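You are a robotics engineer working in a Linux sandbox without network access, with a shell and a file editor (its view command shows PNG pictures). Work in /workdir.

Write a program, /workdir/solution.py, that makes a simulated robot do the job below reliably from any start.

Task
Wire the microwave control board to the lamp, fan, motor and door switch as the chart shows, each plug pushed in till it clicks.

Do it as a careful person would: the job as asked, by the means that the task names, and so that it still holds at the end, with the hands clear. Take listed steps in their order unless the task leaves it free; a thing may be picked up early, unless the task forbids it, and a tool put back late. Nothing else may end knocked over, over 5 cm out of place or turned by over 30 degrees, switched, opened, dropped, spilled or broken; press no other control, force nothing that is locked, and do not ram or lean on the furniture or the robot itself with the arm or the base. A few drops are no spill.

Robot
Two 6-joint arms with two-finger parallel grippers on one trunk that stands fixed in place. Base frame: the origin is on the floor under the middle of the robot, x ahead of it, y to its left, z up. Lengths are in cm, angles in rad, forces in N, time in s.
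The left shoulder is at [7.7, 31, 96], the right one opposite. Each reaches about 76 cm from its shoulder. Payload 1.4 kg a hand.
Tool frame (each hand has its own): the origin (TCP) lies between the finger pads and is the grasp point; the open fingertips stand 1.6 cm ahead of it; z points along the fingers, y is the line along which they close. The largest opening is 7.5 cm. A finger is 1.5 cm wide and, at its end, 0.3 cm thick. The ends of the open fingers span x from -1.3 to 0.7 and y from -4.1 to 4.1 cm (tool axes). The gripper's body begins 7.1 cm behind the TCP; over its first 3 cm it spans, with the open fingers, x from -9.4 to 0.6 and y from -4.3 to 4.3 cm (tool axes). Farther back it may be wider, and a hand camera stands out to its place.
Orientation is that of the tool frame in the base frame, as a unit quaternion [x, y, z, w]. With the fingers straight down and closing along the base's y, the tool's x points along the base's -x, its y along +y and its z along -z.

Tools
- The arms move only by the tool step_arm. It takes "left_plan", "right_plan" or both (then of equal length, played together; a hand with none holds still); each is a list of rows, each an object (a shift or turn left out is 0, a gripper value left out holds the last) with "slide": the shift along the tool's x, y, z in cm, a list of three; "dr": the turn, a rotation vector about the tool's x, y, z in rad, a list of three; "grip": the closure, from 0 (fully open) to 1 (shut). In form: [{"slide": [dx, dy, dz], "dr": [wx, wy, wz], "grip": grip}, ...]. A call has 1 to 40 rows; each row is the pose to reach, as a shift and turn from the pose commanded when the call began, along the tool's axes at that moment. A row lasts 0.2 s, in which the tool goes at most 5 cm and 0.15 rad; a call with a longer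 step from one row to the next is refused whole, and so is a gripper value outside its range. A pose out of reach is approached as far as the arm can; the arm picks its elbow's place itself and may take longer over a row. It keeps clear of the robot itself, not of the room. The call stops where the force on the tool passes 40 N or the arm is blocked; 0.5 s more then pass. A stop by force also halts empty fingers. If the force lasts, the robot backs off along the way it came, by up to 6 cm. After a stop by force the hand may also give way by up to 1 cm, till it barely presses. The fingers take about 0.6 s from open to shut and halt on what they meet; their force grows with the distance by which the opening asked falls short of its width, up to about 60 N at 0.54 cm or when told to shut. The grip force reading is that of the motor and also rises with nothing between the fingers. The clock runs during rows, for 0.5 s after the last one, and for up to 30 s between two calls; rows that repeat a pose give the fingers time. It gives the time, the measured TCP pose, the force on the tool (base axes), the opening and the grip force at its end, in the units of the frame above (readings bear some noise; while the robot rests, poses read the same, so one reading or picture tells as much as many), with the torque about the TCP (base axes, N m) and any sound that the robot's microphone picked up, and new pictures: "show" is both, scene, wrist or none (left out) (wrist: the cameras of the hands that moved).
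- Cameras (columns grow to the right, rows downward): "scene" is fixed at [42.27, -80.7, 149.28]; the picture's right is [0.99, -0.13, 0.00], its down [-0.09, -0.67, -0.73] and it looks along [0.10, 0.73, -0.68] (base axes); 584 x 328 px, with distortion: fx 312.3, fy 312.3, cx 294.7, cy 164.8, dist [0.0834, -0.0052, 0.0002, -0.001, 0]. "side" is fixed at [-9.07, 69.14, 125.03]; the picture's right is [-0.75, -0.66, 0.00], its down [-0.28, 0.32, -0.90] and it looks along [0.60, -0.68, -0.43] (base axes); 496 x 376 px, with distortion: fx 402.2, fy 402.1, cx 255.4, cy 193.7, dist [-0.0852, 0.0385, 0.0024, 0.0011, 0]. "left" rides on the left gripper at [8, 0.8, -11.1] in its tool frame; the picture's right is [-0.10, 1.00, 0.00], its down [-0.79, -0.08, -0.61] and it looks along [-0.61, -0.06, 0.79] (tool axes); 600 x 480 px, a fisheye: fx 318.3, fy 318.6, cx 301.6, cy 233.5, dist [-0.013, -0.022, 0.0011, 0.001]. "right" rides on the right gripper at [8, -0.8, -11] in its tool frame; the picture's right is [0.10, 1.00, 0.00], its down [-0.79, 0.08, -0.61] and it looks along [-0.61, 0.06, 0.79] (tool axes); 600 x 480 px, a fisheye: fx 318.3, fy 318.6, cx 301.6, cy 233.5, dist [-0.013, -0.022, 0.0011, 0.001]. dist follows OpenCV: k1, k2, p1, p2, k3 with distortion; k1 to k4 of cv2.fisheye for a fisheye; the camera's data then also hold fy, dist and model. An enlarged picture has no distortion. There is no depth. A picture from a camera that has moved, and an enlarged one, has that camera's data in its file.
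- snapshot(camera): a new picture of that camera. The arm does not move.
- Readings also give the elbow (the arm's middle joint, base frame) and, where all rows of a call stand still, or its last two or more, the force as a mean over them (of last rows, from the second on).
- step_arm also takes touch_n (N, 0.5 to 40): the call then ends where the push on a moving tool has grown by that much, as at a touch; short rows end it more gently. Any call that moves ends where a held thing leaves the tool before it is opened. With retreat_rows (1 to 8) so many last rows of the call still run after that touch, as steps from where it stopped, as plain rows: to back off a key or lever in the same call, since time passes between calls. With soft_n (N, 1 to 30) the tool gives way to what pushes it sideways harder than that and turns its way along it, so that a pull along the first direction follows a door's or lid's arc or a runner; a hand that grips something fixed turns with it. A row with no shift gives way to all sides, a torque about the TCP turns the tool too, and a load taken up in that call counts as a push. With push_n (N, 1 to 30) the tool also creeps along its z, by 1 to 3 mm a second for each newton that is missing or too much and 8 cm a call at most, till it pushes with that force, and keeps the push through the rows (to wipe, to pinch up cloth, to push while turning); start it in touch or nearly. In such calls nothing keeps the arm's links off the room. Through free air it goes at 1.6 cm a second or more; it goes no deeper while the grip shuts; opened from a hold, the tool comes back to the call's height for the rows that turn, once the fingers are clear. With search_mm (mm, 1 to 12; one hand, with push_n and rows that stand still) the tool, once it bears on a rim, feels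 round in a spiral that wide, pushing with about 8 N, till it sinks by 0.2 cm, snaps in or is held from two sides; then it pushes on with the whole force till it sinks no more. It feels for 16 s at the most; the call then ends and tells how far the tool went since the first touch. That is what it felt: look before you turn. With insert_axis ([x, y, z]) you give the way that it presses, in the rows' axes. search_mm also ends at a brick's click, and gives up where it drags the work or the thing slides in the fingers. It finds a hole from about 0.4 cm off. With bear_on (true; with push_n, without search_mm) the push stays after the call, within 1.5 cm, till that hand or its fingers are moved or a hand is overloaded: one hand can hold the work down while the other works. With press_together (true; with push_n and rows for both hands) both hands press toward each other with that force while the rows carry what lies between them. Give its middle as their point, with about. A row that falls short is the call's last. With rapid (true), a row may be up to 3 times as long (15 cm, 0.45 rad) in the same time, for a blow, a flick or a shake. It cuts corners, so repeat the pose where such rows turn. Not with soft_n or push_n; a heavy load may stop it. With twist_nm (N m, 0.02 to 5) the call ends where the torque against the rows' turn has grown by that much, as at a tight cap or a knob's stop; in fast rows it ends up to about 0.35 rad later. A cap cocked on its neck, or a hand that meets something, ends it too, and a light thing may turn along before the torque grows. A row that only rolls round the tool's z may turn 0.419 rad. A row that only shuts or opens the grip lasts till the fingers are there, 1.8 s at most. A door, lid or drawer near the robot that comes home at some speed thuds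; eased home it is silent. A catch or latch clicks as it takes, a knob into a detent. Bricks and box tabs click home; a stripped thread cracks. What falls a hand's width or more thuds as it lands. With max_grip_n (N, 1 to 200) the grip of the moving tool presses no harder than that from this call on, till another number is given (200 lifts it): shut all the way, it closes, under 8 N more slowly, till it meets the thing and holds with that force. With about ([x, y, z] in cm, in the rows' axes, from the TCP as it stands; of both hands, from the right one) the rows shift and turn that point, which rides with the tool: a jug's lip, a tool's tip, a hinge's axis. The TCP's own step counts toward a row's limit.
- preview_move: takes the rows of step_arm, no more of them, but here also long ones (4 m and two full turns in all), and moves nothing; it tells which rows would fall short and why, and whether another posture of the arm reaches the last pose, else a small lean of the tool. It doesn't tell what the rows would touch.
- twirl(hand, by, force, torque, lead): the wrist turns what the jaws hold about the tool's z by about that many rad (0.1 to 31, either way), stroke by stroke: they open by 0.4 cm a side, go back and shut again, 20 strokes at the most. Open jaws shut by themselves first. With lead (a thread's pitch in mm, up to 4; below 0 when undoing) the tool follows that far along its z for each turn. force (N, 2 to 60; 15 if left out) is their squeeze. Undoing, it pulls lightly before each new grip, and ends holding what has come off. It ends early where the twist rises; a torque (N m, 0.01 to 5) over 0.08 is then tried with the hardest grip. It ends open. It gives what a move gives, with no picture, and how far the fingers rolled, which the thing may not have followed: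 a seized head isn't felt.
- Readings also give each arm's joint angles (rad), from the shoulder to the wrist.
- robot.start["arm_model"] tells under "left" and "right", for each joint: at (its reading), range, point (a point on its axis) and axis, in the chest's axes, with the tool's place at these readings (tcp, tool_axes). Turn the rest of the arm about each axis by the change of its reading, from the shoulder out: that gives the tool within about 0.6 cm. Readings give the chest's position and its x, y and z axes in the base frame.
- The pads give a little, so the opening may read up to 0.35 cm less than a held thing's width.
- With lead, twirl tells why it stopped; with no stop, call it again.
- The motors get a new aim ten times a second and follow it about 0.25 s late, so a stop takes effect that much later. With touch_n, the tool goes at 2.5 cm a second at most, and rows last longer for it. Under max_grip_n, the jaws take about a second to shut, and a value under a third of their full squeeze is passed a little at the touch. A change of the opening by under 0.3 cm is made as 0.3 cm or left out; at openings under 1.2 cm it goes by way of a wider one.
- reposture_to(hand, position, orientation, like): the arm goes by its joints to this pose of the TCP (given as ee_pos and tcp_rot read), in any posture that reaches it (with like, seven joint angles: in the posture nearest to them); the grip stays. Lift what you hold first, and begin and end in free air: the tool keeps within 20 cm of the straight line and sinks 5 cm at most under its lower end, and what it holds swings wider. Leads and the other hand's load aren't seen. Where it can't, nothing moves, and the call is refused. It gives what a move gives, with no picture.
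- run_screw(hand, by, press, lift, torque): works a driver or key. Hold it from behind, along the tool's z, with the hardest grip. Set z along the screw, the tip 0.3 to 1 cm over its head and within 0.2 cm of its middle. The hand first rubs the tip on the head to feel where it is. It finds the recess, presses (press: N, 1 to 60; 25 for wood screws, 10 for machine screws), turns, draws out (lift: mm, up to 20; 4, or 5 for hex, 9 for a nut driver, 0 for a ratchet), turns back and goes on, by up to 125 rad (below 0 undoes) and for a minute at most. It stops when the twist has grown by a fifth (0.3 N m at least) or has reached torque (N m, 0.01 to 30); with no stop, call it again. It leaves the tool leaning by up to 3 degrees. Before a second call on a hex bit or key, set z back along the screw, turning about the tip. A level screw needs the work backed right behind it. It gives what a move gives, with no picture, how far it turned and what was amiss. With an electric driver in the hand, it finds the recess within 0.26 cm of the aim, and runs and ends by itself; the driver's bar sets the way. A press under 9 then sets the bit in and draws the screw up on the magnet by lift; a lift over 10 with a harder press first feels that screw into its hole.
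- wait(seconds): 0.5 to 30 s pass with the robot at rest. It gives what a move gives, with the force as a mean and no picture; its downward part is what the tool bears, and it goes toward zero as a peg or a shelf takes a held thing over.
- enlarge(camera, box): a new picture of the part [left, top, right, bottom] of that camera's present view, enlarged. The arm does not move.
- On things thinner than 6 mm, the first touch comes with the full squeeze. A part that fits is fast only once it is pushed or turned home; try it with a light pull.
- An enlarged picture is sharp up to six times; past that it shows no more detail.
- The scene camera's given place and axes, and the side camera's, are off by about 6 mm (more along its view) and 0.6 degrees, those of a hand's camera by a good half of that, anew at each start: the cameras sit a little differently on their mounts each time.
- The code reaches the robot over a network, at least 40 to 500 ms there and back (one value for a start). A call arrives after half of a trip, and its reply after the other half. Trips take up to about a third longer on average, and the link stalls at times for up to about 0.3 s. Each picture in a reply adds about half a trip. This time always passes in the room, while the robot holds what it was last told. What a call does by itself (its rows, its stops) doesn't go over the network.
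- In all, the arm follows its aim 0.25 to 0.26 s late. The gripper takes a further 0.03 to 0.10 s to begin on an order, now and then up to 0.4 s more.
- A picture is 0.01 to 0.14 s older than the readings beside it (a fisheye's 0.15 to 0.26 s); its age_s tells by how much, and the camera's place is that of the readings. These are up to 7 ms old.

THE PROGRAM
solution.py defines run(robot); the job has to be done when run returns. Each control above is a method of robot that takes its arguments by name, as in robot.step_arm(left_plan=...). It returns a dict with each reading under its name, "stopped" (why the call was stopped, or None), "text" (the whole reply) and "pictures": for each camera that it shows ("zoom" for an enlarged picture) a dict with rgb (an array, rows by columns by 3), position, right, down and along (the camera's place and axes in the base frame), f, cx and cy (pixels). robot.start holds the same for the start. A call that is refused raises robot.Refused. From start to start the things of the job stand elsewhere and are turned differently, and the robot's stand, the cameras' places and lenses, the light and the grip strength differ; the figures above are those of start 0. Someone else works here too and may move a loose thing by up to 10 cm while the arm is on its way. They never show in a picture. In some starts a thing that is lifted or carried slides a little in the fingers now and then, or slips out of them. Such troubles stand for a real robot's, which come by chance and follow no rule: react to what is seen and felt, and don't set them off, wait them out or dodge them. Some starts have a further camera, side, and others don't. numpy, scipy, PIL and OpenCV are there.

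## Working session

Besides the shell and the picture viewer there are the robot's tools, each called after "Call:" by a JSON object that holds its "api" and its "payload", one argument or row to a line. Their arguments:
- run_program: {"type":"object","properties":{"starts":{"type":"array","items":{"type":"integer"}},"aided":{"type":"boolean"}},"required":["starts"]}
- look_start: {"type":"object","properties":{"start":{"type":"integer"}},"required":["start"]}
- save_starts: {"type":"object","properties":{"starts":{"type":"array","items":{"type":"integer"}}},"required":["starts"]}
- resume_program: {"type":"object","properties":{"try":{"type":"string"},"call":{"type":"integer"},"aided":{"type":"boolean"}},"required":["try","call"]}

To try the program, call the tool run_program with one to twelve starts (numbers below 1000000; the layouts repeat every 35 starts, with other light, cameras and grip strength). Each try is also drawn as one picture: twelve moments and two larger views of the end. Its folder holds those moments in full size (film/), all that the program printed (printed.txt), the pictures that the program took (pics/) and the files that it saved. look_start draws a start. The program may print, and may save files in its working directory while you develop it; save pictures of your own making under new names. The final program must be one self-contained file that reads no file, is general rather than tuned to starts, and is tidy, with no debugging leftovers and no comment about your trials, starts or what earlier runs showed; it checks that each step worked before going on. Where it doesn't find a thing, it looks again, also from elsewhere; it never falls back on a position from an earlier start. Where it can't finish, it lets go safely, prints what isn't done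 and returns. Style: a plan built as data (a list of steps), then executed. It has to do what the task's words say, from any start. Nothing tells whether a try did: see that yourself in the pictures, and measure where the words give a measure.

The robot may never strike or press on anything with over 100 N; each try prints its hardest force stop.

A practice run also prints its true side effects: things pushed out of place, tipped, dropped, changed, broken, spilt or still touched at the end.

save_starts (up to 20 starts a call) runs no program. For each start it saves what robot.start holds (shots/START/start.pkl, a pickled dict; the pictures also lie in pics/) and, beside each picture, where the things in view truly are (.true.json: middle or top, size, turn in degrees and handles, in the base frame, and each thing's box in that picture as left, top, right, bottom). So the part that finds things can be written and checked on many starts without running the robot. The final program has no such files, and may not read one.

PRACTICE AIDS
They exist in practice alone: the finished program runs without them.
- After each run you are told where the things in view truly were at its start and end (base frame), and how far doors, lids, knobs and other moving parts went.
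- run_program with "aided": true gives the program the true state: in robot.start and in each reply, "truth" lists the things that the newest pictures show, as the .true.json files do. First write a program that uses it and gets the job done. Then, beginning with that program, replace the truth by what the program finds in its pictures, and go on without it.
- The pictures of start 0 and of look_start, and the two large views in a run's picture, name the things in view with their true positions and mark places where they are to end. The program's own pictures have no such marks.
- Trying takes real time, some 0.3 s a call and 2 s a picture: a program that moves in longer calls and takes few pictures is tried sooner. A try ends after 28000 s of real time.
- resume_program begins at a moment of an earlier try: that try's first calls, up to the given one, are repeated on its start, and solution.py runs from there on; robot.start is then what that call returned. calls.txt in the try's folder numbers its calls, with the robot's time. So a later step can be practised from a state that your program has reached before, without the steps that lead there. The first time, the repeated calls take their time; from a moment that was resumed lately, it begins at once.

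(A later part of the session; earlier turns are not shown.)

```bash
cd /workdir && cat src/c_job.py
```

```text
# ---------------------------------------------------------------- looking

LYING = TABLE + 0.655                              # height of the middle of a plug on the bench
HOME = 0.75                                        # how deep a plug's nose goes into its socket


def around(plug, margin=0.0):
    """The corners of a box round a plug."""
    return apply(plug, block((-2.9 - margin, 2.3 + margin), both(1.5 + margin), both(1)))


class Bench:
    """What the hand at work has seen of the rig and the harnesses."""

    def __init__(self, robot):
        self.hands = {side: Hand(robot, side) for side in ("left", "right")}
        self.hand = None                           # the hand at work
        self.rig = None
        self.colour = None                         # of the harness being worked on
        self.held = None                           # the pose of its plug in the tool frame
        self.skin = 0                              # how that plug looked when its pose was last known well
        self.filled = {}                           # the colour of the plug that stands in each socket
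        self.spots, self.leads = {}, {}            # by colour: where loose plugs lie, and points along the lead

    def mouth(self, socket):
        """The pose of a plug whose nose just touches that socket."""
        return self.rig @ shift(FACE - TIP, SOCKETS[socket], HOLE)

    def hidden(self, X):
        """Which points in the camera's frame lie behind the gripper, the held plug or one in a socket."""
        plugs = [inv(self.hand.camera) @ self.mouth(socket) @ shift(HOME) for socket in self.filled]
        plugs += [] if self.held is None else [inv(self.hand.mount) @ self.held]
        return np.any([self.hand.hidden(X), *(PLUG_HULL.covers(T, X) for T in plugs)], axis=0)

    def in_the_open(self, places):
        """Which places are on the bench, with nothing known between them and the camera."""
        back = inv(self.hand.camera)
        X = apply(back, places)
        return ((places[:, 0] > 26) & (places[:, 0] < 82) & (np.abs(places[:, 1]) < 66)
                & ~self.hidden(X) & ~RIG.covers(back @ self.rig, X))

    def see_rig(self):
        """Take a picture and find the rig in it afresh: where it was, near there or anywhere. Tells whether it was seen."""
        hand, view, T, merit = self.hand, self.hand.look(), None, 0.0
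        nearby = [level(x, y, 0, yaw) for x, y in ((0, 0), (2, 0), (-2, 0), (0, 2), (0, -2)) for yaw in np.linspace(-0.12, 0.12, 5)]
        for offsets in ([shift()], nearby) if self.rig is not None else ():
            for guess in best_pose(RIG, view, [inv(hand.camera) @ self.rig @ offset for offset in offsets], 0.1, self.hidden)[:3]:
                found = fit([(RIG, view)], guess, (2, 2, 2, 0.1, 0.1, 0.1), self.hidden, reaches=(7, 5, 4, 3, 2))
                T, merit = found if found[1] > merit + 0.04 else (T, merit)
            if merit > 0.55:
                break
        first = merit #D
        found = find_rig(view, hand.camera, self.hidden) if merit < 0.5 else (T, merit)
        T, merit = found if found[1] > merit + 0.08 else (T, merit)
        unmoved = merit and self.rig is not None and norm(untwist(inv(self.rig) @ hand.camera @ T) * WEIGHTS) < 3
        if merit < (0.33 if unmoved else 0.45) or (hand.camera @ T)[2, 2] < 0.98:
            log('  no rig', round(first, 2), round(merit, 2)) #D
            return False
        self.rig = hand.learn(T, TABLE)
        log('  rig', flat(self.rig), round(first, 2), round(merit, 2), np.degrees(hand.tilt[:2]), round(hand.rise, 2)) #D
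        return True

    def places_of(self, view, colour, z=TABLE + 0.2):
        """Where at that height the pixels of that colour lie. In a wide picture a lead is thin, and so pale."""
        v, u = np.nonzero(view.mask(colour, 0.5 if view.lens is None else 0.27))
        return on_plane(self.hand.camera, view.ray(np.c_[u, v][::1 + len(u) // 8000]), z)

    def see_bench(self):
        """Take a picture and find the rig, the loose plugs and the leads in it."""
        self.see_rig()
        for colour in COLOURS:
            spots = np.reshape(thick_spots(self.hand.view, self.hand.camera, colour, LYING), (-1, 3))
            places = thinned(self.places_of(self.hand.view, colour), 0.5)
            self.spots[colour], self.leads[colour] = spots[self.in_the_open(spots)], places[self.in_the_open(places)]

    def ends(self, colour):
        """Where the plugs of a loose harness lie."""
        spots = self.spots[colour][:2]
        return spots[norm(spots - spots[:1], axis=1) < 28]

    def loose_lead(self, colour):
        """The points of a harness that are seen to hang together with its loose plugs."""
        return self.leads[colour][trace(self.leads[colour], self.ends(colour)) < LEAD]

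    def lost_at_rig(self, colour):
        """Whether the lead of a loose harness is not seen whole, but ends at the rig's outline."""
        back, lead, plugs = inv(self.hand.camera), self.loose_lead(colour), self.ends(colour)
        along = trace(lead[cdist(lead, plugs).min(axis=1, initial=99) > 2.5], plugs[:1], 1.3)
        steps = 0.7 * np.r_[np.eye(3)[:2], -np.eye(3)[:2]]
        return (along[along < LEAD].max(initial=0) < 0.7 * LEAD
                and any(RIG.covers(back @ self.rig, apply(back, lead + step)).any() for step in steps))

    def draped(self, colour):
        """Whether the lead of a loose harness lies on top of the rig's near end."""
        if not self.lost_at_rig(colour):
            return False
        top = self.rig @ shift(FACE + 1.5, self.hand.sign * SOCKETS[0], 4.8)
        places = self.places_of(self.hand.zoom(apply(top, block(both(4), both(6), both(0)))), colour, top[2, 3])
        return sum((np.abs(inv(top) @ T)[:2, 3] < (2.5, 5)).all() for T in thin_stretches(places)) > 1

    def pinned(self, colour):
        """Whether a loose harness runs under the rig."""
        return self.lost_at_rig(colour) and not self.draped(colour)

    def lies_in(self, colour, rig):
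        """Whether a loose harness lies in the place of the rig at that pose, or behind it."""
        x, y, _ = apply(inv(rig), self.loose_lead(colour)).T
        return ((x > FACE - 1) & (np.abs(y) < END + 1)).sum() > 2

    def uppermost(self, colours, near):
        """Of two loose harnesses that cross, the upper one; of two that don't, the one whose lead lies that near the
        other's plug. None if all lie apart."""
        leads = {colour: self.loose_lead(colour) for colour in colours}
        for a, b in combinations(colours, 2):
            at_plug = {a: gap(leads[a], self.ends(b)), b: gap(leads[b], self.ends(a))}
            if gap(leads[a], leads[b]) < 0.7 or min(at_plug.values()) < near:
                spans = cdist(leads[a], leads[b]).min(axis=1)
                view = self.hand.zoom(leads[a][spans < spans.min() + 3])
                fine = {colour: thinned(self.places_of(view, colour), 0.12) for colour in (a, b)}
                under = {a: passes_under(fine[a], fine[b]), b: passes_under(fine[b], fine[a])}
                log('  entangled', under, at_plug) #D
                return min((a, b), key=lambda colour: (under[colour], at_plug[colour]))
        return None

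    def stretches_from(self, ends):
        """Poses along the harness's lead that head for the nearest of these ends, with how far along the lead each
        lies from it and how much room the other leads and the rest of this one leave there. None lies near an end
        that is plugged in."""
        lead, stretches = self.leads[self.colour], []
        along, free = trace(lead, ends), trace(lead, [anchor[:3, 3] for anchor in self.anchors()], 1.3) > 11
        for T in thin_stretches(self.places_of(self.hand.view, self.colour)):
            if gap(T[:3, 3], lead[(along < LEAD) & free]) < 0.5:
                behind, here, ahead = along[cdist(apply(T, np.outer((-1, 0, 1), (1, 0, 0))), lead).argmin(axis=1)]
                room = gap(T[:3, 3], np.r_[self.other_leads(), lead[np.abs(along - here) > 4]])
                stretches.append((T @ turn(z=np.pi * (ahead > behind)), here, room))
        return stretches

    def anchors(self):
        """The mouths of the sockets that the harness is plugged into."""
        return [self.mouth(socket) for socket, colour in self.filled.items() if colour == self.colour]

    def other_leads(self):
        """Points on the bench where the other harnesses lie, or over which they hang from their sockets."""
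        return np.concatenate([self.tails() * (1, 1, 0) + (0, 0, TABLE),
                               *(points for colour, points in self.leads.items() if colour != self.colour)])

    def tails(self):
        """Points along the plugs that are in and the start of their leads."""
        return np.reshape([apply(self.mouth(socket), (-x, 0, -x * x / 40)) for socket in self.filled for x in range(7)], (-1, 3))

    def crowding(self, plug):
        """Whether something lies where the fingers would close on a plug, and whether another lead runs over it."""
        back, points = inv(self.hand.camera), np.concatenate(list(self.leads.values()))
        x, y, _ = apply(inv(upright(plug)), points[~PLUG_HULL.covers(back @ plug, apply(back, points))]).T
        beside = (np.abs(x + 0.4) < 1.6) & (np.abs(np.abs(y) - 1.6) < 0.6)
        x, y, _ = apply(inv(upright(plug)), self.other_leads()).T
        return beside.sum() > 2, ((np.abs(x - 0.3) < 2) & (np.abs(y) < 0.5)).sum() > 1

    def see_plugs(self):
        """The poses of the harness's plugs that lie on the bench in the newest picture."""
        hand, plugs = self.hand, []
        for spot in self.spots[self.colour][:4]:
            view = hand.zoom(around(level(*spot)))
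            T, merit = find_plug(view, hand.camera, self.colour, spot, hand.hidden)
            log('  spot', spot, round(merit, 2), show(hand.camera @ T) if merit else '') #D
            if merit > 0.5:
                plug = pose((hand.camera @ T)[:3, :3], on_plane(hand.camera, unit(T[:3, 3]), LYING))
                if all(apart(plug, other) > 1.2 for other in plugs):
                    plugs.append(plug)
            if len(plugs) == 2 - len(self.anchors()):
                break
        return plugs

    def see_plug(self, view, plug, sway, spread):
        """Fit a plug near that pose in an enlarged picture. Gives its pose in the camera and the fit's merit."""
        hand, model = self.hand, PLUGS[self.colour]
        T = best_pose(model, view, [inv(hand.camera) @ plug], sway, hand.hidden, 8)[0]
        return fit([(model, view)], T, spread, hand.hidden)

    def see_held(self, view):
        """Find how the plug lies in the fingers: as before, unless the picture clearly shows otherwise."""
        hand, before = self.hand, self.skin
        T, self.skin = inv(hand.mount) @ self.held, plug_skin(view, inv(hand.mount) @ self.held)
        self.merit = 'same' #D
        if np.sum(before * self.skin) > 0.85:
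            return
        T, merit = fit([(PLUGS[self.colour], view)], T, [0.02] * 3 + [0.001] * 3, hand.hidden, reaches=(3, 2))
        guesses = [self.held @ shift(-0.85) @ turn(y=slope) @ shift(0.85) for slope in (0, 0.2, -0.2, 0.4, -0.4)]
        moved = max((self.see_plug(view, hand.pose @ guess, 0.04, (0.3, 0.3, 0.3, 0.02, 0.05, 0.02))
                     for guess in guesses[:1 if merit > 0.7 else 5]), key=lambda item: item[1])
        self.merit = f'{merit:.2f}/{moved[1]:.2f}' #D
        if moved[1] > merit + 0.12:
            T, merit = moved
        if merit < 0.6: dbg(view, [(PLUGS[self.colour], T)], 'plug', hand.hidden) #D
        if merit < 0.42 or hand.width < 1.0:
            raise Trouble("the plug is not well between the fingers")
        self.held, self.skin = hand.mount @ T, plug_skin(view, T) * (merit > 0.85)

    def zoom_socket(self, socket, plug):
        return self.hand.zoom(np.r_[around(plug), apply(self.mouth(socket), [[3, -2, 1], [3, 2, 1]])])

    def refine_rig(self, view):
        """Fit the rig to the newest wide picture and to an enlarged one together."""
        hand = self.hand
        T, merit = fit([(RIG, hand.view), (RIG_CLOSE, view)], inv(hand.camera) @ self.rig, (2, 2, 2, 0.1, 0.1, 0.1),
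                       self.hidden, reaches=(3, 2, 2))
        self.rig = hand.learn(T, TABLE)
        self.rig_merit = merit #D

    def nose(self, socket):
        """The held plug's nose against the middle of that socket's front: depth, aside and up, then its turn."""
        return untwist(shift(-TIP) @ inv(self.mouth(socket)) @ self.hand.pose @ self.held @ shift(TIP))

    def see_nose(self, socket, known=None):
        """See the held plug and the socket in one enlarged picture. Their range comes from a wide picture as well,
        or from knowing that one coordinate of the nose is zero: x when it touches, z when it is in the hole."""
        hand = self.hand
        if known is None and not self.see_rig():
            raise Trouble("the rig is out of sight")
        view = self.zoom_socket(socket, hand.pose @ self.held)
        self.see_held(view)
        if known is None:
            self.refine_rig(view)
            free, merit = self.nose(socket), self.rig_merit #D
        else:
            T = best_pose(RIG_CLOSE, view, [inv(hand.camera) @ self.rig], 0.04, self.hidden, 6)[0]
            T, merit = fit([(RIG_CLOSE, view)], T, (0.3, 0.3, 0.3, 0.002, 0.002, 0.002), self.hidden)
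            if merit < 0.4:
                return self.see_nose(socket)
            self.rig = hand.learn(T, TABLE)
            free = self.nose(socket) #D
            if abs(self.nose(socket)[known]) > 0.8:
                return self.see_nose(socket)
            ray = np.array([TIP, 0, 0]) - (inv(self.mouth(socket)) @ hand.camera)[:3, 3]
            self.rig = hand.learn(T @ shift(*ray * self.nose(socket)[known] / ray[known]), TABLE, 0)
        dbg(view, [(RIG_CLOSE, inv(hand.camera) @ self.rig), (PLUGS[self.colour], inv(hand.mount) @ self.held)], 'sock', self.hidden) #D
        log('  nose', known, show(twist(self.nose(socket))), round(free[0], 2), round(merit, 2), self.merit, 'held', show(hold(self.pitch) @ self.held)[[0, 2, 4]], truth(self, socket)) #D
        return self.nose(socket)

    def see_socket(self, socket):
        """How deep a plug of the harness stands in that socket: None if there is none, nan if it can't be told."""
        hand, plug = self.hand, self.mouth(socket) @ shift(HOME - 0.2)
        view = self.zoom_socket(socket, plug)
        body = np.stack(np.meshgrid(np.arange(-1.2, 0.5, 0.2), (-0.4, 0, 0.4), 0.6), axis=-1).reshape(-1, 3)
        painted = sample(view.mask(self.colour), view.project(apply(inv(hand.camera) @ plug, body))[None]).mean()
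        if painted < 0.4:
            log('  socket', socket, 'empty', round(painted, 2), truth(self, socket)) #D
            return None
        self.refine_rig(view)
        plug = self.mouth(socket) @ shift(HOME - 0.2)
        T, merit = self.see_plug(view, plug, 0.03, (0.3, 0.3, 0.3, 0.01, 0.01, 0.01))
< truncated lines 254-642 >
...  self.checked.clear()
        hand.relax()
        hand.grip(min(max(2.6, hand.width + 1.2), OPEN))
        self.held = None
        hand.move(hand.pose @ shift(z=-2), shift(z=4) @ hand.pose @ shift(z=-2), stride=1.5)

    def lay(self, socket):
        """Put the held plug down at a better place, going forward so that its lead comes to lie behind it. One that
        lay on its side is swung down in an arc, to either side by turns, which rolls it over with its lead."""
        hand, stages = self.hand, [[shift(-5, 0, 5), shift(-2, 0, 2), shift(z=0.1)]]
        if hand.width < FLAT:
            sense = (-1) ** len(self.laid)
            stages = [[shift(0, 8 * s, 12) @ turn(y=0.4),
                       *(shift(0, 8 * s * (1 - np.sin(a)), 0.8 + 8 * np.cos(a)) @ turn(x=s * min(a, 1.08)) for a in (0, 0.5, 1, np.pi / 2))]
                      for s in (sense, -sense)]
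        place, (first, *way, down) = self.free_place(socket, 3, [[T @ inv(self.held) for T in stage] for stage in stages])
        log('  lay', flat(place), tilt(down @ self.held)[0]) #D
        self.carry(first @ self.held)
        hand.move(*way, down, stride=2.0)
        hand.settle(down, 0.25)
        self.let_go()
        self.setbacks = 0

    def pinch_lead(self, stretch, grasp):
        """Come down on a stretch of the lead by sight and close the fingers on it. Gives where it was."""
        hand = self.hand
        hand.move(shift(z=9) @ stretch @ grasp, width=2.4, free=True)
        for up in (3.5, 1.2):
            hand.settle(shift(z=up) @ stretch @ grasp, 0.25)
            seen = [T for T in thin_stretches(self.places_of(hand.zoom(around(stretch, 1)), self.colour, stretch[2, 3]))
                    if apart(T, stretch) < 2.5 and abs(T[:3, 0] @ stretch[:3, 0]) > 0.7]
            if not seen:
                raise Trouble("the lead isn't where it was")
            nearest = min(seen, key=lambda T: apart(T, stretch))
            stretch = level(*(nearest @ shift((inv(nearest) @ stretch)[0, 3]))[:3, 3], heading(stretch))
            log('  lead', up, flat(stretch)) #D
        for up in (0.1, -0.35, -0.75, -1.1):
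            hand.move(shift(z=up) @ stretch @ grasp, stride=0.7)
            if hand.force[2] > 6:
                break
        hand.grip(0)
        log('  pinched', up, hand.width, show(inv(stretch @ grasp) @ hand.pose)[:3], hand.force); hand.look() #D
        if hand.width > 0.6:
            raise Trouble("the fingers caught more than the lead")
        return stretch

    def drag(self, socket):
        """Pinch the lead near a plug that can't be picked up, and draw the plug to a better place."""
        def plan(_, grasp, along):
            return self.free_place(socket, along, [[shift(-along) @ grasp]])[0] @ shift(-along)

        stretch, grasp, goal = self.pinch_for(self.stretches_from([self.taken[-1][:3, 3]]), 6, plan)
        log('  drag', self.hand.side, flat(stretch), show(grasp @ inv(pinch(0)))[3:], 'to', flat(goal)) #D
        way = [shift(z=2.2) @ T for T in self.way_round(self.pinch_lead(stretch, grasp), goal @ shift(4))] + [goal @ shift(z=0.4)]
        self.hand.move(*(T @ grasp for T in way), stride=1.5)
        log('  dragged', self.hand.width, show(inv(way[-1] @ grasp) @ self.hand.pose)[:3], self.hand.force); self.hand.look() #D
        self.let_go()

    def hoist(self, rig, lift):
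        """Pinch the lead far from its plugs, lift it that high and lay it down clear of the rig at that pose."""
        stretch, grasp, way = self.pinch_for(self.stretches_from(self.ends(self.colour)), LEAD / 2,
                                             lambda stretch, grasp, _: self.clear_way(stretch, grasp, lift, rig))
        log('  hoist', self.colour, flat(stretch), show(grasp @ inv(pinch(0)))[3:], lift) #D
        stretch = self.pinch_lead(stretch, grasp)
        self.hand.move(*(T @ grasp for T in (shift(z=lift / 2.5) @ stretch, *way)), stride=1.5)
        log('  landed', self.hand.width, show(inv(way[-1] @ grasp) @ self.hand.pose)[:3], self.hand.force) #D
        self.let_go()

    def unhook(self):
        """Take a harness that lies over the rig's end by its outer plug, high up and then out to the side."""
        hand, plugs = self.hand, sorted(self.see_plugs(), key=lambda plug: -self.hand.sign * plug[1, 3])
        plug, grip = next(((plug, grip) for plug in plugs for grip in GRIPS if self.suits(hand, seat(plug) @ hold(*grip), plug)), (None, None))
        if plug is None:
            raise Trouble("the plugs are out of reach")
        self.pick(plug, grip)
        log('  unhook', flat(plug), grip) #D
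        x, y, _ = (self.rig @ shift(0, hand.sign * END))[:3, 3]
        out = hand.sign * min(abs(y) + 32, 58)
        way = [shift(z=4) @ plug, level(x, y, TABLE + 24), level(50, out, TABLE + 20), level(46, out, TABLE + 6), level(52, out, LYING + 0.2)]
        hand.move(*(T @ inv(self.held) for T in way), stride=2.0)
        self.let_go()

    def swing(self, yaw):
        """Lift the rig's near end by its last socket, and swing it about the far end to that heading."""
        hand = self.hand
        handle, foot = shift(FACE + 2.05, hand.sign * SOCKETS[0], 2.8), shift(3, -hand.sign * END)

        def turned(share, lift=0.0):
            """The rig's pose after that share of the way, with its near end lifted by that angle."""
            return self.rig @ foot @ turn(z=share * (yaw - heading(self.rig))) @ turn(x=hand.sign * lift) @ inv(foot)

        pitch = next((p for p in PITCHES if all(hand.reaches(turned(k) @ handle @ hold(p)) for k in (0, 1))), PITCHES[0])
        hand.move(shift(z=9) @ self.rig @ handle @ hold(pitch), width=4.5, free=True)
        for up in (3.5, 0):
            if not self.see_rig():
                raise Trouble("the rig is out of sight")
            hand.settle(shift(z=up) @ self.rig @ handle @ hold(pitch), 0.25)
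        hand.grip(0)
        log('  swing', np.degrees([heading(self.rig), yaw]), pitch, hand.width, hand.force) #D
        if not 2.0 < hand.width < 2.6:
            raise Trouble("the fingers didn't close on the socket")
        grasp = inv(self.rig) @ hand.pose
        try:
            hand.haul([turned(share, 0.045) @ grasp for share in np.linspace(0, 1, 5)] + [turned(1) @ grasp])
        finally:
            self.rig = min((turned(share) for share in np.linspace(0, 1, 21)), key=lambda T: apart(T @ grasp, hand.pose))
            hand.relax()
            self.let_go()

    # -------- plugging in

    def press_home(self, socket):
        """Push the plug in by short, ever firmer pulses, keeping it square, till it clicks. Bearing down keeps the
        rig from sliding. Tells whether the nose stands in the hole."""
        hand, clicks, lean = self.hand, self.hand.clicks, np.zeros(3)
        for forward in PULSES:
            depth, aside, up, *slant = self.nose(socket)
            lean = np.clip(lean - 0.5 * np.array(slant), -0.06, 0.06)
            square = self.mouth(socket) @ shift(TIP + depth) @ turn(*lean) @ shift(-TIP)
            force = forward * self.rig[:3, :3] @ (1, -aside, -0.35 - abs(SOCKETS[socket]) / 70 - up)
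            hand.push(hand.nearest(square @ inv(self.held), hand.q), [0.6 * force, force, force, 0.6 * force, 6 * self.rig[:3, 0]])
            log('  pulse', forward, np.degrees(lean).round(1), heard(hand.reply), show(twist(self.nose(socket)))) #D
            if hand.clicks > clicks:
                self.clicked.add(socket)
                return True
            if abs(self.nose(socket)[2]) > 1.2:
                self.see_nose(socket)
                return False
            depth, aside, up = self.see_nose(socket, 2)[:3]
            if not -0.2 < depth < HOME + 0.35 or abs(aside) > 0.25 or abs(up) > 0.4:
                return False
        return True

    def insert(self, socket, pitch):
        """Bring the held plug to the socket, set it on till it is seen to stand in the hole, and push it home."""
        hand, offset = self.hand, np.zeros(2)
        hand.move(shift(z=2) @ hand.pose)
        self.see_held(hand.zoom(around(hand.pose @ self.held)))
        log('  held', show(hold(pitch) @ self.held), hand.width, self.merit) #D
        self.carry(self.mouth(socket) @ shift(-4.5))
        for short in (1.3, 0.5):
            self.see_nose(socket)
            slid = untwist(hold(pitch) @ self.held)
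            if slid[0] < -0.45 or norm(slid[:3]) > 0.8 or abs(slid[4]) > 0.25:
                raise Trouble("the plug has slid in the fingers")
            hand.settle(self.mouth(socket) @ shift(-short) @ inv(self.held), 0.2 * short, self.rig[:3, 0])
        self.see_nose(socket)
        self.tried.add(socket)
        for _ in range(8):
            axis = self.rig[:3, 0]
            hand.settle(self.mouth(socket) @ shift(-0.2, *offset) @ inv(self.held), 0.07, axis)
            log(' peck', offset, hand.nudges, self.nose(socket)[:3]) #D
            if norm(self.nose(socket)[1:3] - offset) > 0.6:
                raise Trouble("the plug can't be brought before the hole")
            hand.push(hand.q, [force * axis for force in (1, 1, 2, 2, 4, 4)])
            miss = self.see_nose(socket, 0)[1:3] - (0, 0.04)
            if norm(miss) < 0.27 and self.press_home(socket):
                return self.let_go()
            hand.push(hand.q, [2 * axis, 0 * axis])
            hand.move(*(self.mouth(socket) @ shift(-0.7, *at) @ inv(self.held) for at in (self.nose(socket)[1:3], offset)), stride=0.5)
            offset = np.clip(offset - 0.5 * miss, -0.3, 0.3)
        raise Trouble("the plug doesn't find the hole")

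    def push_again(self, socket, depth):
        """Take a fresh hold of a plug that stands half in, and push it home."""
        hand, pitch = self.servers(socket)[0]
        if hand is not self.hand:
            self.use(hand)
            depth = self.inspect(socket) or depth
        self.pick(self.mouth(socket) @ shift(depth), (pitch, False))
        try:
            self.see_nose(socket)
            self.press_home(socket)
        finally:
            self.let_go()

    def inspect(self, socket):
        """Look how deep a plug of the harness stands in the socket, if need be from several sides."""
        x, y, _ = self.mouth(socket)[:3, 3]
        if not self.hand.reaches(facing(x - 6, y, 86, 0, 0.3)):
            self.use(self.servers(socket)[0][0])
        self.filled[socket], depth = self.colour, np.nan
        for back, aside, z in ((6, 0, 86), (3, 4, 88), (8, -4, 85), (0, 0, 90)):
            self.go(x - back, y * self.hand.sign + aside, z, 0, 0.3)
            if self.see_rig():
                depth = self.see_socket(socket)
                if depth is None:
                    del self.filled[socket]
                    self.clicked.discard(socket)
                if depth is None or not np.isnan(depth):
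                    return depth
        if socket not in self.clicked:
            raise Trouble("the socket can't be seen well")
        return HOME

    def stray_end(self):
        """Where the lead is last seen on its way to a plug that isn't on the open bench."""
        lead = self.leads[self.colour]
        anchors = [anchor[:3, 3] for anchor in self.anchors()]
        traces = [trace(lead, [start]) for start in anchors or lead[np.argsort(lead[:, 0])][::12]]
        along = max(traces, key=lambda along: (along < LEAD).sum(), default=np.zeros(0))
        if (along < LEAD).sum() < 10:
            raise Trouble("the harness is not in sight")
        return level(*lead[np.where(along < LEAD, along, 0).argmax()])

    def fetch(self, socket, side, failed):
        """Find the harness's loose plugs and take the best way on, shunning those that failed on them before."""
        def cost(way):
            alike = [old for old in failed if old[1] == way[1] and apart(old[2], way[2]) < 1.5]
            return way[0] + sum(0.45 + 0.2 * (old[3:] == way[3:]) for old in alike)

        plugs = self.survey(side)
        way = min(self.ways_on(plugs, socket), key=cost) if plugs else (0, "drag", self.stray_end(), None, None)
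        _, step, plug, hand, grip = way
        log(' take', step, hand and hand.side, flat(plug), tilt(plug), grip) #D
        failed.append(way)
        self.taken.append(plug)
        if hand is None:
            return self.drag(socket) if step == "drag" else self.hoist(self.rig, 4)
        self.use(hand)
        self.pick(plug, grip, step == "lift")
        if step == "insert" and hand.width > FLAT:
            return self.insert(socket, grip[0])
        self.lay(socket)

    def put_back(self, socket):
        """Draw a plug that is still held in the air back from the rig and lay it on the bench."""
        hand = self.hand
        if self.held is not None and socket is not None and hand.width > 0.9 and (hand.pose @ self.held)[2, 3] > LYING + 1:
            hand.move(hand.pose @ self.held @ shift(-4) @ inv(self.held), stride=1.5)
            self.lay(socket)

    def drop_off(self):
        """Lower what the hand still holds to the bench, open the fingers and raise them."""
        hand = self.hand
        if hand.width < 1.75 and hand.pose[2, 3] > TABLE + 4 and RIG.distance(apply(inv(self.rig), hand.pose[:3, 3:].T)) > 3:
            hand.move(shift(z=TABLE + 2.5 - hand.pose[2, 3]) @ hand.pose, stride=1.5)
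        if hand.pose[2, 3] < 84 or hand.width < 2:
            self.let_go()

    def attempt(self, step, *arguments, socket=None):
        """Run a step and give its result. If it fails, say so and leave the hand empty and free."""
        try:
            result, self.setbacks = step(*arguments), 0
            return result
        except self.faults as fault:
            self.setbacks += 1
            if not isinstance(fault, Trouble): log(traceback.format_exc()) #D
            print(f"{self.colour} harness: {fault}")
        for remedy in (lambda: self.put_back(socket), self.drop_off):
            try:
                remedy()
            except self.faults as fault:
                print("while letting go:", fault)
        self.held = None

    def advance(self, socket, side, failed):
        """Do the next thing that the socket needs. Tells whether its plug was seen to be home."""
        depth = self.inspect(socket) if socket in self.tried else None
        if depth is None:
            self.tried.discard(socket)
            self.fetch(socket, side, failed)
        elif depth < HOME - (0.3 if socket in self.clicked else 0.1):
            self.push_again(socket, depth)
        else:
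            return True
        return False

    def connect(self, colour, socket, side):
        """See to it that a plug of that colour is home in that socket."""
        self.colour, self.taken, self.laid, self.setbacks, failed = colour, [], [], 0, []
        if socket not in self.checked:
            if not any(self.attempt(self.advance, socket, side, failed, socket=socket) for _ in range(12)):
                raise Trouble(f"the {colour} plug is not home in socket {socket + 1} from the left")
            self.checked.add(socket)
```

```bash
cd /workdir && sed -n 254,450p src/c_job.py
```

```text
        depth, aside, _ = apply(inv(self.mouth(socket)), on_plane(hand.camera, unit(T[:3, 3]), TABLE + HOLE))
        dbg(view, [(RIG_CLOSE, inv(hand.camera) @ self.rig), (PLUGS[self.colour], T)], 'seat', self.hidden) #D
        log('  socket', socket, round(depth, 2), round(aside, 2), 'painted', round(painted, 2), 'merit', round(merit, 2), round(self.rig_merit, 2), truth(self, socket)) #D
        return depth if merit > 0.35 and abs(aside) < 0.3 and depth < HOME + 0.35 else np.nan


# ---------------------------------------------------------------- handling

# Places for a hand on its own side, as (x, y, z, yaw, pitch).
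PARK = (28, 45, 97, 0, 0)
RIG_LOOKOUTS = ((40, 12, 93, 0, 0.45), (42, 4, 98, 0, 0.35), (38, 20, 97, -0.3, 0.4), (36, 8, 90, 0, 0.5))
OVERVIEW = (37, 34, 105, 0, 0.28)
LOOKOUTS = ((44, 34, 97, 0, 0.35), (36, 24, 95, 0, 0), (50, 44, 95, 0.1, 0.5), (38, 4, 95, 0, 0.1),
            (52, 24, 95, -0.1, 0.3), (36, 48, 95, 0, 0))

PITCHES = (0.44, 0.52, 0.6, 0.68)                  # forward tilts of the fingers, the best first
GRIPS = [(pitch, back) for back in (False, True) for pitch in (*PITCHES, 0.15)]
LOW, HIGH = TABLE + 2.8, TABLE + 6.3               # a plug is carried over loose plugs, or over those that are in
GAPE = 3.2                                         # the opening with which the fingers come down round a plug
FLAT = 1.3                                         # the opening reads more on a plug's width, less on its height
SWING = 0.29                                       # the turn that takes an end of the rig off a lead
PULSES = (25, 28, 31, 31, 34, 34, 37, 40)          # N


def hold(pitch, back=False):
    """The tool's pose in the frame of a plug, with the fingertips on the ribs of its body; if back, turned about."""
    return shift(-0.85, 0, -0.3) @ turn(z=np.pi * back) @ turn(y=-pitch) @ DOWN @ shift(-0.65, 0, -1.6)


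def seat(plug):
    """The frame in which to grip a plug: level, or tilted with it as far as the fingers can follow."""
    roll = (np.arctan2(plug[2, 1], plug[2, 2]) + np.pi / 2) % np.pi - np.pi / 2
    roll -= np.pi / 2 * np.sign(roll) * on_side(plug)
    slope = np.clip(-np.arcsin(plug[2, 0]), -0.2, 0.5)
    return upright(plug) @ turn(y=slope * (abs(slope) > 0.1)) @ turn(x=roll * (abs(roll) > 0.1))


def on_side(plug):
    return abs(plug[2, 1]) > 1.2 * abs(plug[2, 2])


def pinch(pitch):
    """The tool's pose in the frame of a stretch of lead, with the fingertips on the bench."""
    return shift(0.85, 0, 0.1) @ hold(pitch)


def leash(span, height):
    """How far along the bench a lead of that span reaches from that height."""
    return np.sqrt(max(span ** 2 - height ** 2, 4))


def trailed(plug, way, span):
    """The track of a plug on the bench while its lead is drawn along a way at that span from it."""
    track = []
    for *top, z in way:
        plug = top + unit(plug - top) * min(norm(plug - top), leash(span, z - TABLE))
        track.append((*plug, LYING))
    return np.array(track)


def other_side(side):
    return "right" if side == "left" else "left"


def hand_balls(sign):
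    """The fingers, the room between them, the gripper's body and the camera as balls (x, y, z, radius) in the tool frame."""
    finger = ((0.25, 0.15, 1.2, 0.4), (0, 0.3, 0, 0.6), (-1, 0.3, 0, 0.5), (-0.3, 0.7, -2.5, 1.1), (-3, 0.7, -2.5, 1),
              (-1, 1.2, -5, 1.7), (-5, 1.2, -5, 1.7), (-1, 1, -9, 2.4), (-7, 1, -9, 2.4))
    return np.array([(x, side * (GAPE / 2 + y), z, r) for side in (-1, 1) for x, y, z, r in finger]
                    + [(0.25, 0, 1.2, 0.4), (-0.5, 0, -1, 1.2), (-2.5, 0, -2.5, 1.2), (8.8, 0.9 * sign, -12.1, 2.3),
                       (5, 0, -12.1, 1), (0, 0, -15, 4.5), (0, 0, -22, 4.5)])


class Wiring(Bench):
    """The steps of the job."""

    def __init__(self, robot):
        super().__init__(robot)
        self.faults = (Trouble, robot.Refused, ValueError, IndexError)
        self.found = {}                            # on which side each harness lay, and how hard it is to get at
        self.taken, self.laid = [], []             # where the plug in work was taken from and put down so far
        self.setbacks = 0                          # how many steps have failed in a row
        self.tried, self.clicked = set(), set()    # the sockets that a plug was set on, and those where it clicked
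        self.checked = set()                       # those seen to be in order since anything was last touched

    def use(self, hand):
        if self.hand not in (None, hand):
            self.park()
        self.hand = hand

    def go(self, x, y, z, yaw, pitch):
        """Take the open hand to a place on its own side, well above the bench."""
        hand = self.hand
        rise = [shift(z=86 - hand.pose[2, 3]) @ hand.pose] if hand.pose[2, 3] < 83 else []
        hand.move(*rise, facing(x, y * hand.sign, z, yaw * hand.sign, pitch), stride=4.0, width=OPEN, free=True)

    def park(self):
        self.go(*PARK)

    def prepare(self, side):
        """Calibrate a hand's camera on its fingertips and its readings on the rig."""
        self.use(self.hands[side])
        for y in (14, 24, 6):
            self.go(34, y, 85, 0, 0)
            self.hand.look()
            if self.hand.calibrate():
                break
        self.seek_rig()

    def seek_rig(self):
        for lookout in RIG_LOOKOUTS:
            self.go(*lookout)
            if self.see_rig():
                return
        raise Trouble(f"the {self.hand.side} hand doesn't find the rig")

    def overlook(self, side):
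        """Look over the bench on that side. Gives the harnesses that lie loose there."""
        self.use(self.hands[side])
        if self.rig is None:
            self.seek_rig()
        self.go(*OVERVIEW)
        self.see_bench()
        return [colour for colour in COLOURS
                if colour not in self.filled.values() and (self.spots[colour][:1, 1] * self.hand.sign > 0).any()]

    def remoteness(self, colour, spot):
        """How far a loose harness's farther plug lies behind a pose and beside it, taken together."""
        return np.abs(apply(inv(spot), self.ends(colour))[:, :2]).sum(axis=1).max()

    def handy(self, colour):
        """Whether the hand at work could take both plugs of a loose harness as they lie."""
        x, y, _ = self.ends(colour).mean(axis=0) - self.loose_lead(colour).mean(axis=0)
        plugs = [level(*spot, np.arctan2(y, x)) for spot in self.ends(colour)]
        return all(any(self.suits(self.hand, plug @ hold(pitch), plug) for pitch in PITCHES[:3]) for plug in plugs)

    def untangle(self, side):
        """Lay the harnesses on that side clear of each other and of the rig. If the rig stands on one, it is swung
        off for so long."""
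        here, home, moved = self.overlook(side), self.rig, []
        pinned = any(self.pinned(colour) for colour in here)
        try:
            if pinned:
                self.turn_rig(side, heading(home) + self.hand.sign * SWING)
                here = self.overlook(side)
            while len(moved) < 4:
                queue = [self.uppermost(here, 1.2 if moved else 2.2), *(c for c in here if pinned and self.lies_in(c, home))]
                self.colour = next((colour for colour in queue if colour and moved.count(colour) < 2 + pinned), None)
                if self.colour is None:
                    break
                moved.append(self.colour)
                self.attempt(self.hoist, home, 10)
                here = self.overlook(side)
        finally:
            for colour in here:
                self.found[colour] = (side, self.remoteness(colour, home @ shift(FACE, self.hand.sign * END)) + 50 * self.lies_in(colour, home))
            log('  found', self.found, pinned) #D
            if pinned:
                self.turn_rig(side, heading(home))

    def bring(self, colour, socket, side):
        """Draw a harness near that lies on the rig, out of the way or far from its first socket."""
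        self.colour = colour
        for farthest in (40, 45, 50):
            if colour not in self.overlook(side):
                return
            far = self.remoteness(colour, self.mouth(socket)) > farthest
            log('  remote', colour, round(self.remoteness(colour, self.mouth(socket)), 1), self.lies_in(colour, self.rig), self.handy(colour)) #D
            if self.draped(colour):
                self.attempt(self.unhook)
            elif far or self.lies_in(colour, self.rig) or not self.handy(colour):
                self.attempt(self.hoist, self.rig, 4)
            else:
                return

    def turn_rig(self, side, yaw):
        """Swing that end of the rig till it is seen to have that heading."""
        self.use(self.hands[side])
        for _ in range(4):
            self.attempt(self.swing, yaw)
            self.seek_rig()
            if abs(heading(self.rig) - yaw) < 0.06:
                return
        raise Trouble("the rig can't be swung")

    # -------- choosing

    def suits(self, hand, tool, own=None):
        """Whether the hand reaches this pose and there keeps off the rig and the plugs, but for those by its own."""
        balls = hand_balls(hand.sign)
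        centres, radii = apply(tool, balls[:, :3]), balls[:, 3]
        plugs = [spot for spots in self.spots.values() for spot in spots if own is None or norm(spot - own[:3, 3]) > 4]
        room = cdist(np.r_[self.tails(), np.reshape(plugs, (-1, 3))], centres) - radii
        return (room > 0.7).all() and (RIG.distance(apply(inv(self.rig), centres)) > radii + 0.4).all() and hand.reaches(tool)

    def servers(self, socket):
        """The hands and pitches with which a plug can be put into that socket, the best first."""
```

```bash
cd /workdir && sed -n 450,645p src/c_job.py; cat src/d_plan.py
```

```text
        """The hands and pitches with which a plug can be put into that socket, the best first."""
        hands = sorted(self.hands.values(), key=lambda hand: -hand.sign * self.mouth(socket)[1, 3])
        servers = [(hand, pitch) for pitch in PITCHES for hand in hands
                   if hand.reaches(self.mouth(socket) @ shift(1) @ hold(pitch))]
        if not servers:
            raise Trouble("the socket is out of reach")
        return servers

    def ways_on(self, plugs, socket):
        """The ways to go on, as (cost, step, plug, hand, grip): plug it in, move it first (by its upper half, where
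        the fingers would catch more), draw it by its lead or lay the whole harness afresh."""
        ways, servers = [] if self.anchors() else [(2.3, "hoist", plugs[0], None, None)], self.servers(socket)
        for plug in plugs:
            far, (crowded, covered) = apart(plug, self.mouth(socket)) / 200, self.crowding(plug)
            if crowded or covered: log('  crowded', flat(plug), covered) #D
            ways.append((2.4 + far, "drag", plug, None, None))
            for hand, grip in product(self.hands.values(), GRIPS):
                if self.suits(hand, seat(plug) @ hold(*grip), plug):
                    cost = 0.44 + 0.07 * GRIPS.index(grip) + far + 1.5 * covered - hand.sign * plug[1, 3] / 1000
                    ways.append((cost + 1 + 0.2 * crowded, "lift" if crowded else "move", plug, hand, grip))
                    if not on_side(plug) and not grip[1] and (hand, grip[0]) in servers:
                        ways.append((cost + 0.8 * crowded, "insert", plug, hand, grip))
        return ways

    def pinch_for(self, stretches, wanted, plan):
        """Choose where to pinch the lead, about that far along it from a plug, clear of other leads and in the
        camera's view, so that the plan finds a way from there. Gives the stretch, the tool's pose in its frame and
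        that way."""
        options = [(abs(along - wanted) + 8 * abs(yaw) + 3 * back + 8 * pitch - 4 * min(room, 2.2) + 30 * (room < 1.3)
                    - 0.2 * abs(stretch[1, 3]) - min(gap(stretch[:3, 3], self.tails()), 8),
                    back, stretch, turn(z=yaw + np.pi * back) @ pinch(pitch), along)
                   for stretch, along, room in stretches if 3 < along < 26 and room > 0.8
                   for yaw in np.arange(-0.9, 1, 0.3) for back in (0, 1) for pitch in (0.15, 0.3, *PITCHES)]
        refused = []
        for _, back, stretch, grasp, along in sorted(options, key=lambda option: option[0]):
            hand = self.hands["left" if stretch[1, 3] > 0 else "right"]
            camera = inv(shift(z=1.2) @ stretch @ grasp @ hand.mount)
            sight = apply(camera @ stretch, block(both(1), both(1.5), both(0)))
            if (refused.count(back) < 3 and not RIG.covers(camera @ self.rig, sight).any()
                    and self.suits(hand, shift(z=0.4) @ stretch @ grasp)):
                self.use(hand)
                try:
                    return stretch, grasp, plan(stretch, grasp, along)
                except Trouble:
                    refused.append(back)
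        raise Trouble("there is no free place to draw it to" if refused else "the lead is out of reach")

    def free_place(self, socket, tail, landings):
        """A clear place on the bench for the plug, with room for that much lead behind it, from which it can be put
        into the socket; and the tool's poses there, by one of the landings (lists of poses against the place).
        The lead tends to tip a plug over that has crossed its other end, and again where it did so before."""
        others, servers, anchors, plug, options = self.other_leads(), self.servers(socket), self.anchors(), self.taken[-1], []
        for x, y, yaw in product(np.arange(36, 62, 2.0), np.arange(-50, 51, 2.0), (0, -0.35, 0.35, -0.8, 0.8, -1.3, 1.3)):
            place = level(x, y, LYING, heading(self.rig) + yaw)
            line = apply(place, np.outer(np.linspace(2, -tail, 6), (1, 0, 0)))
            off_rig = RIG.distance(apply(inv(self.rig), line)).min()
            if line[-1, 0] > 33 and off_rig > 3.5 and all(apart(place, anchor) < 25 for anchor in anchors):
                cost = (1.3 * apart(place, plug) + apart(place, self.mouth(socket)) + 12 * abs(yaw)
                        + 60 / (0.5 + min(gap(line[:4], others), 7)) + 2 * max(0, 7 - off_rig)
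                        + 3 * sum(max(0, 6 - apart(place, old) - 6 * abs(heading(place) - heading(old))) for old in self.laid))
                for anchor in anchors:
                    first, *tipped = ((inv(anchor) @ place)[1, 3] * (inv(anchor) @ T)[1, 3] > 0
                                      for T in (self.taken[0], *filter(on_side, self.taken)))
                    cost += 2 * max(0, 15 - apart(place, anchor)) + 20 * (sum(tipped) - 1.5 * first)
                options += [(cost + 25 * i, place, [place @ tool for tool in landing]) for i, landing in enumerate(landings)]
        for _, place, tools in sorted(options, key=lambda option: option[0]):
            if (all(apart(tool, anchor) < LEAD - tail - 7 for tool in tools for anchor in anchors)
                    and all(self.suits(self.hand, tool, plug) for tool in tools[::-1])
                    and any(self.suits(hand, place @ shift(1.5) @ hold(pitch), plug) for hand, pitch in servers[:3])):
                self.laid.append(place)
                return place, tools
        raise Trouble("there is no free place for the plug")

    def clear_way(self, stretch, grasp, lift, rig):
        """Poses that take a harness by a pinched stretch up to that height, out past the rig's end and down at a clear
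        place, straight or from behind. Its plugs trail after it. They are to keep off the other leads and the rig at
        that pose, but to end near the rig and to point forward."""
        hand, others, plugs, span = self.hand, self.other_leads(), self.ends(self.colour).mean(axis=0)[:2], LEAD / 2 - 1.3
        trail = plugs - stretch[:2, 3]
        top = np.r_[plugs - unit(trail) * min(norm(trail), leash(span, lift)), TABLE + lift]
        out = top + rig[:3, 1] * hand.sign * max(0, END + 5 - apply(inv(rig), top)[1] * hand.sign)
        options = []
        for x, y, bow in product(np.arange(34, 63, 2.0), np.arange(20, 59, 2.0) * hand.sign, (0, 8, 14)):
            run = (bow, 0) if bow else (out[:2] - (x, y)) * min(1, lift / norm(out[:2] - (x, y)))
            stops = np.array([top, out, (x + run[0], y + run[1], TABLE + lift), (x, y, TABLE + 0.8)])
            track = trailed(plugs, np.concatenate(np.linspace(stops[:-1], stops[1:], 6, axis=1)), span)
            ahead, reach = track[-1] - stops[-1], (stops[-1] - hand.points[0]) * (1, 1, 0)
            swing = (np.arctan2(ahead[1], ahead[0]) - np.arctan2(trail[1], trail[0]) + np.pi) % (2 * np.pi) - np.pi
            line = np.linspace(stops[-1], track[-1] + 2 * unit(ahead), 12)
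            gaps = cdist(line, others).min(axis=1, initial=9)
            passing = min(gap(track[norm(track - track[0], axis=1) > 3], others), RIG.distance(apply(inv(self.rig), track)).min())
            needs = ((gaps.min(), 7, 6), (gaps.mean(), 9, 12), (passing, 4.5, 10), (RIG.distance(apply(inv(rig), line)).min(), 7, 10),
                     ((apply(inv(rig), line)[:, 1] * hand.sign).min(), END + 8, 3), (norm(ahead), span, 5), (46, norm(reach), 1.5))
            cost = (0.6 * norm(track[-1] - rig[:3, 3]) + 8 * np.arctan2(ahead[1], ahead[0]) ** 2 + 0.3 * bow
                    + sum(weight * max(0, least - has) for has, least, weight in needs))
            options += [(cost + 12 * (1 - follow) * abs(swing) + 20 * lean, stops, follow * swing, lean * unit(np.cross(reach, (0, 0, 1))))
                        for follow, lean in product((1, 0.5, 0), (0, 0.25, 0.5))]
        for cost, stops, swing, tilt in sorted(options, key=lambda option: option[0]):
            way = [pose(rot(lean * tilt), stop) @ turn(z=heading(stretch) + share * swing)
                   for stop, share, lean in zip(stops, (0, 0.2, 0.8, 1), (0, 0.5, 1, norm(stops[-1] - hand.points[0]) > 50))]
            if all(self.suits(hand, T @ grasp) for T in way[:1:-1]):
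                log('  clear', flat(way[-2]), flat(way[-1]), round(cost), round(norm(tilt), 2)) #D
                return way
        raise Trouble("there is no free place for the harness")

    # -------- moving plugs

    def survey(self, side):
        """Look for the harness's loose plugs from one place after another, first where one was last put down, but
        after a setback from elsewhere. If none is found, end where most of its lead shows."""
        tour, seen = [(name, lookout) for name in (side, other_side(side)) for lookout in LOOKOUTS], []
        if self.laid:
            x, y, _ = self.laid[-1][:3, 3]
            tour.insert(0, (self.hand.side, (min(x - 6, 46), max(y * self.hand.sign, 2), 93, 0, 0.15)))
        tour = tour[self.setbacks % 5:] + tour[:self.setbacks % 5]
        for name, lookout in tour:
            self.use(self.hands[name])
            self.go(*lookout)
            self.see_bench()
            plugs = self.see_plugs()
            if plugs:
                return plugs
            seen.append(len(self.leads[self.colour]))
        name, lookout = tour[np.argmax(seen)]
        self.use(self.hands[name])
        self.go(*lookout)
        self.see_bench()
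        return []

    def pick(self, plug, grip, shallow=False):
        """Come down on a plug by sight and close the fingers on it; if shallow, on its upper half only."""
        hand, frame, grasp = self.hand, seat(plug), shift(z=0.35 * shallow) @ hold(*grip)
        self.pitch = grip[0] #D
        hand.move(frame @ shift(z=9) @ grasp, width=GAPE - 0.7 * (shallow or abs(frame[2, 1]) > 0.3), free=True)
        for up, sway in ((4, 0.1), (1.2, 0.05), (0, 0.04), (0, 0.04), (0, 0.04)):
            hand.settle(frame @ shift(z=up) @ grasp, 0.3 if up else 0.12)
            view = hand.zoom(around(plug, 0.2 + 0.4 * up))
            T, merit = self.see_plug(view, plug, sway, (1, 1, 1, 0.05, 0.05, 0.1))
            for spot in thick_spots(view, hand.camera, self.colour, plug[2, 3]) if merit < 0.6 else ():
                if norm(spot - plug[:3, 3]) < 3.5:
                    found = find_plug(view, hand.camera, self.colour, spot, hand.hidden, heading(plug) + np.array([-0.2, 0, 0.2]))
                    T, merit = max((T, merit), found, key=lambda item: item[1])
            if merit < 0.7: dbg(view, [(PLUGS[self.colour], T)], 'plug', hand.hidden) #D
            if merit < 0.45:
                raise Trouble("the plug isn't where it was")
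            hand.learn(T, plug[2, 3], 0)
            plug = hand.camera @ T
            swing = norm(rotvec(frame[:3, :3].T @ seat(plug)[:3, :3]))
            frame = seat(plug) if swing < 0.6 else upright(plug) @ inv(upright(frame)) @ frame
            miss = grasp @ inv(hand.pose) @ frame
            log('  down', up, flat(plug), tilt(plug), 'miss', show(miss), round(merit, 2), hand.nudges) #D
            if not up and (np.abs(miss[:3, 3]) < (0.25, 0.4, 0.17)).all():
                break
        if norm(miss[:3, 3]) > 0.8:
            raise Trouble("the hand doesn't get down to the plug")
        hand.grip(0)
        self.skin = 0
        slope = np.arcsin(frame[:3, 2] @ plug[:3, 0])
        self.held = inv(grasp) @ shift(miss[0, 3], 0, miss[2, 3]) @ turn(y=rotvec(miss[:3, :3])[1] - slope * (abs(slope) > 0.1))
        log('  gripped', hand.width) #D
        if not 1.0 < hand.width < 1.65:
            raise Trouble("the fingers didn't close on the plug")

    def way_round(self, start, end):
        """Poses on the bench that lead from the start closely round the rig's corners to the end."""
        ends = apply(inv(self.rig), [start[:3, 3], end[:3, 3]])[:, :2]
        out = 26.5 * np.sign(max(ends[:, 1], key=abs))
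        front, back = (FACE - 4, out), (9, out)

        def cost(corners):
            points = np.array([ends[0], *corners, ends[1]])
            x, y = np.linspace(points[:-1], points[1:], 30).T
            inside = np.min([x - front[0], back[0] - x, abs(out) - np.abs(y)], axis=0).clip(0)
            return norm(np.diff(points, axis=0), axis=1) @ (1 + 20 * inside.mean(axis=1))

        corners = [self.rig @ shift(*corner) for corner in min([(), (front,), (back,), (back, front)], key=cost)]
        return [level(*T[:2, 3], LYING, heading(T)) for T in (start, *corners, end)]

    def carry(self, goal):
        """Take the held plug round the rig to over a pose. It goes low, which keeps the harness flat, unless there
        are plugs to pass. With its other end in, it goes high, so that the lead sweeps nothing along."""
        hand = self.hand
        start, *way = self.way_round(hand.pose @ self.held, goal)
        ends = sorted(apply(inv(self.rig), [start[:3, 3], goal[:3, 3]])[:, 1])
        second = bool(self.anchors())
        height = HIGH if second or any(ends[0] - 5 < SOCKETS[k] < ends[1] + 5 for k in self.filled) else LOW
        rising = blend(start, way[0], 0.3 if second or len(way) == 1 else 0.6)
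        stops = [(start, LOW), *((T, height + 4 * second) for T in (rising, *way)), (goal, max(height, goal[2, 3] + 0.8))]
        hand.move(*(shift(z=z - T[2, 3]) @ T @ inv(self.held) for T, z in stops))

    def let_go(self):
        hand = self.hand
        self.checked.clear()
        hand.relax()
        hand.grip(min(max(2.6, hand.width + 1.2), OPEN))
        self.held = None


# ---------------------------------------------------------------- the plan

# Each harness on the chart, with the socket of its part and its socket on the board.
CHART = dict(yellow=(0, 3), blue=(1, 4), red=(6, 2), green=(7, 5))
SURVEY = [(name, dict(side=side)) for side in ("right", "left") for name in ("prepare", "untangle")]


def wiring_plan(job):
    """The steps that wire the board and then go over the sockets, again if anything had to be touched. The side whose
    hand has the longer way goes first, while the bench in front of the rig is free, and on each side the nearer harness."""
    first = "right" if job.rig[1, 3] > 0 else "left"
    found = {colour: job.found.get(colour, ("left" if CHART[colour][0] < 4 else "right", 99)) for colour in CHART}
    steps = []
    for colour in sorted(CHART, key=lambda colour: (found[colour][0] != first, found[colour][1])):
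        plugs = [dict(colour=colour, socket=socket, side=found[colour][0]) for socket in CHART[colour]]
        steps += [("bring", plugs[0]), ("connect", plugs[0]), ("connect", plugs[1])]
    connections = [step for step in steps if step[0] == "connect"]
    return steps + 3 * sorted(connections, key=lambda step: step[1]["socket"], reverse=first == "left")


def execute(job, steps):
    for name, arguments in steps:
        try:
            getattr(job, name)(**arguments)
        except job.faults as fault:
            print("not done:", fault)


def run(robot):
    job = Wiring(robot)
    execute(job, SURVEY)
    if job.rig is None:
        print("not done: the rig wasn't found, so nothing is wired")
    else:
        execute(job, wiring_plan(job))
    execute(job, [("park", {})])
```

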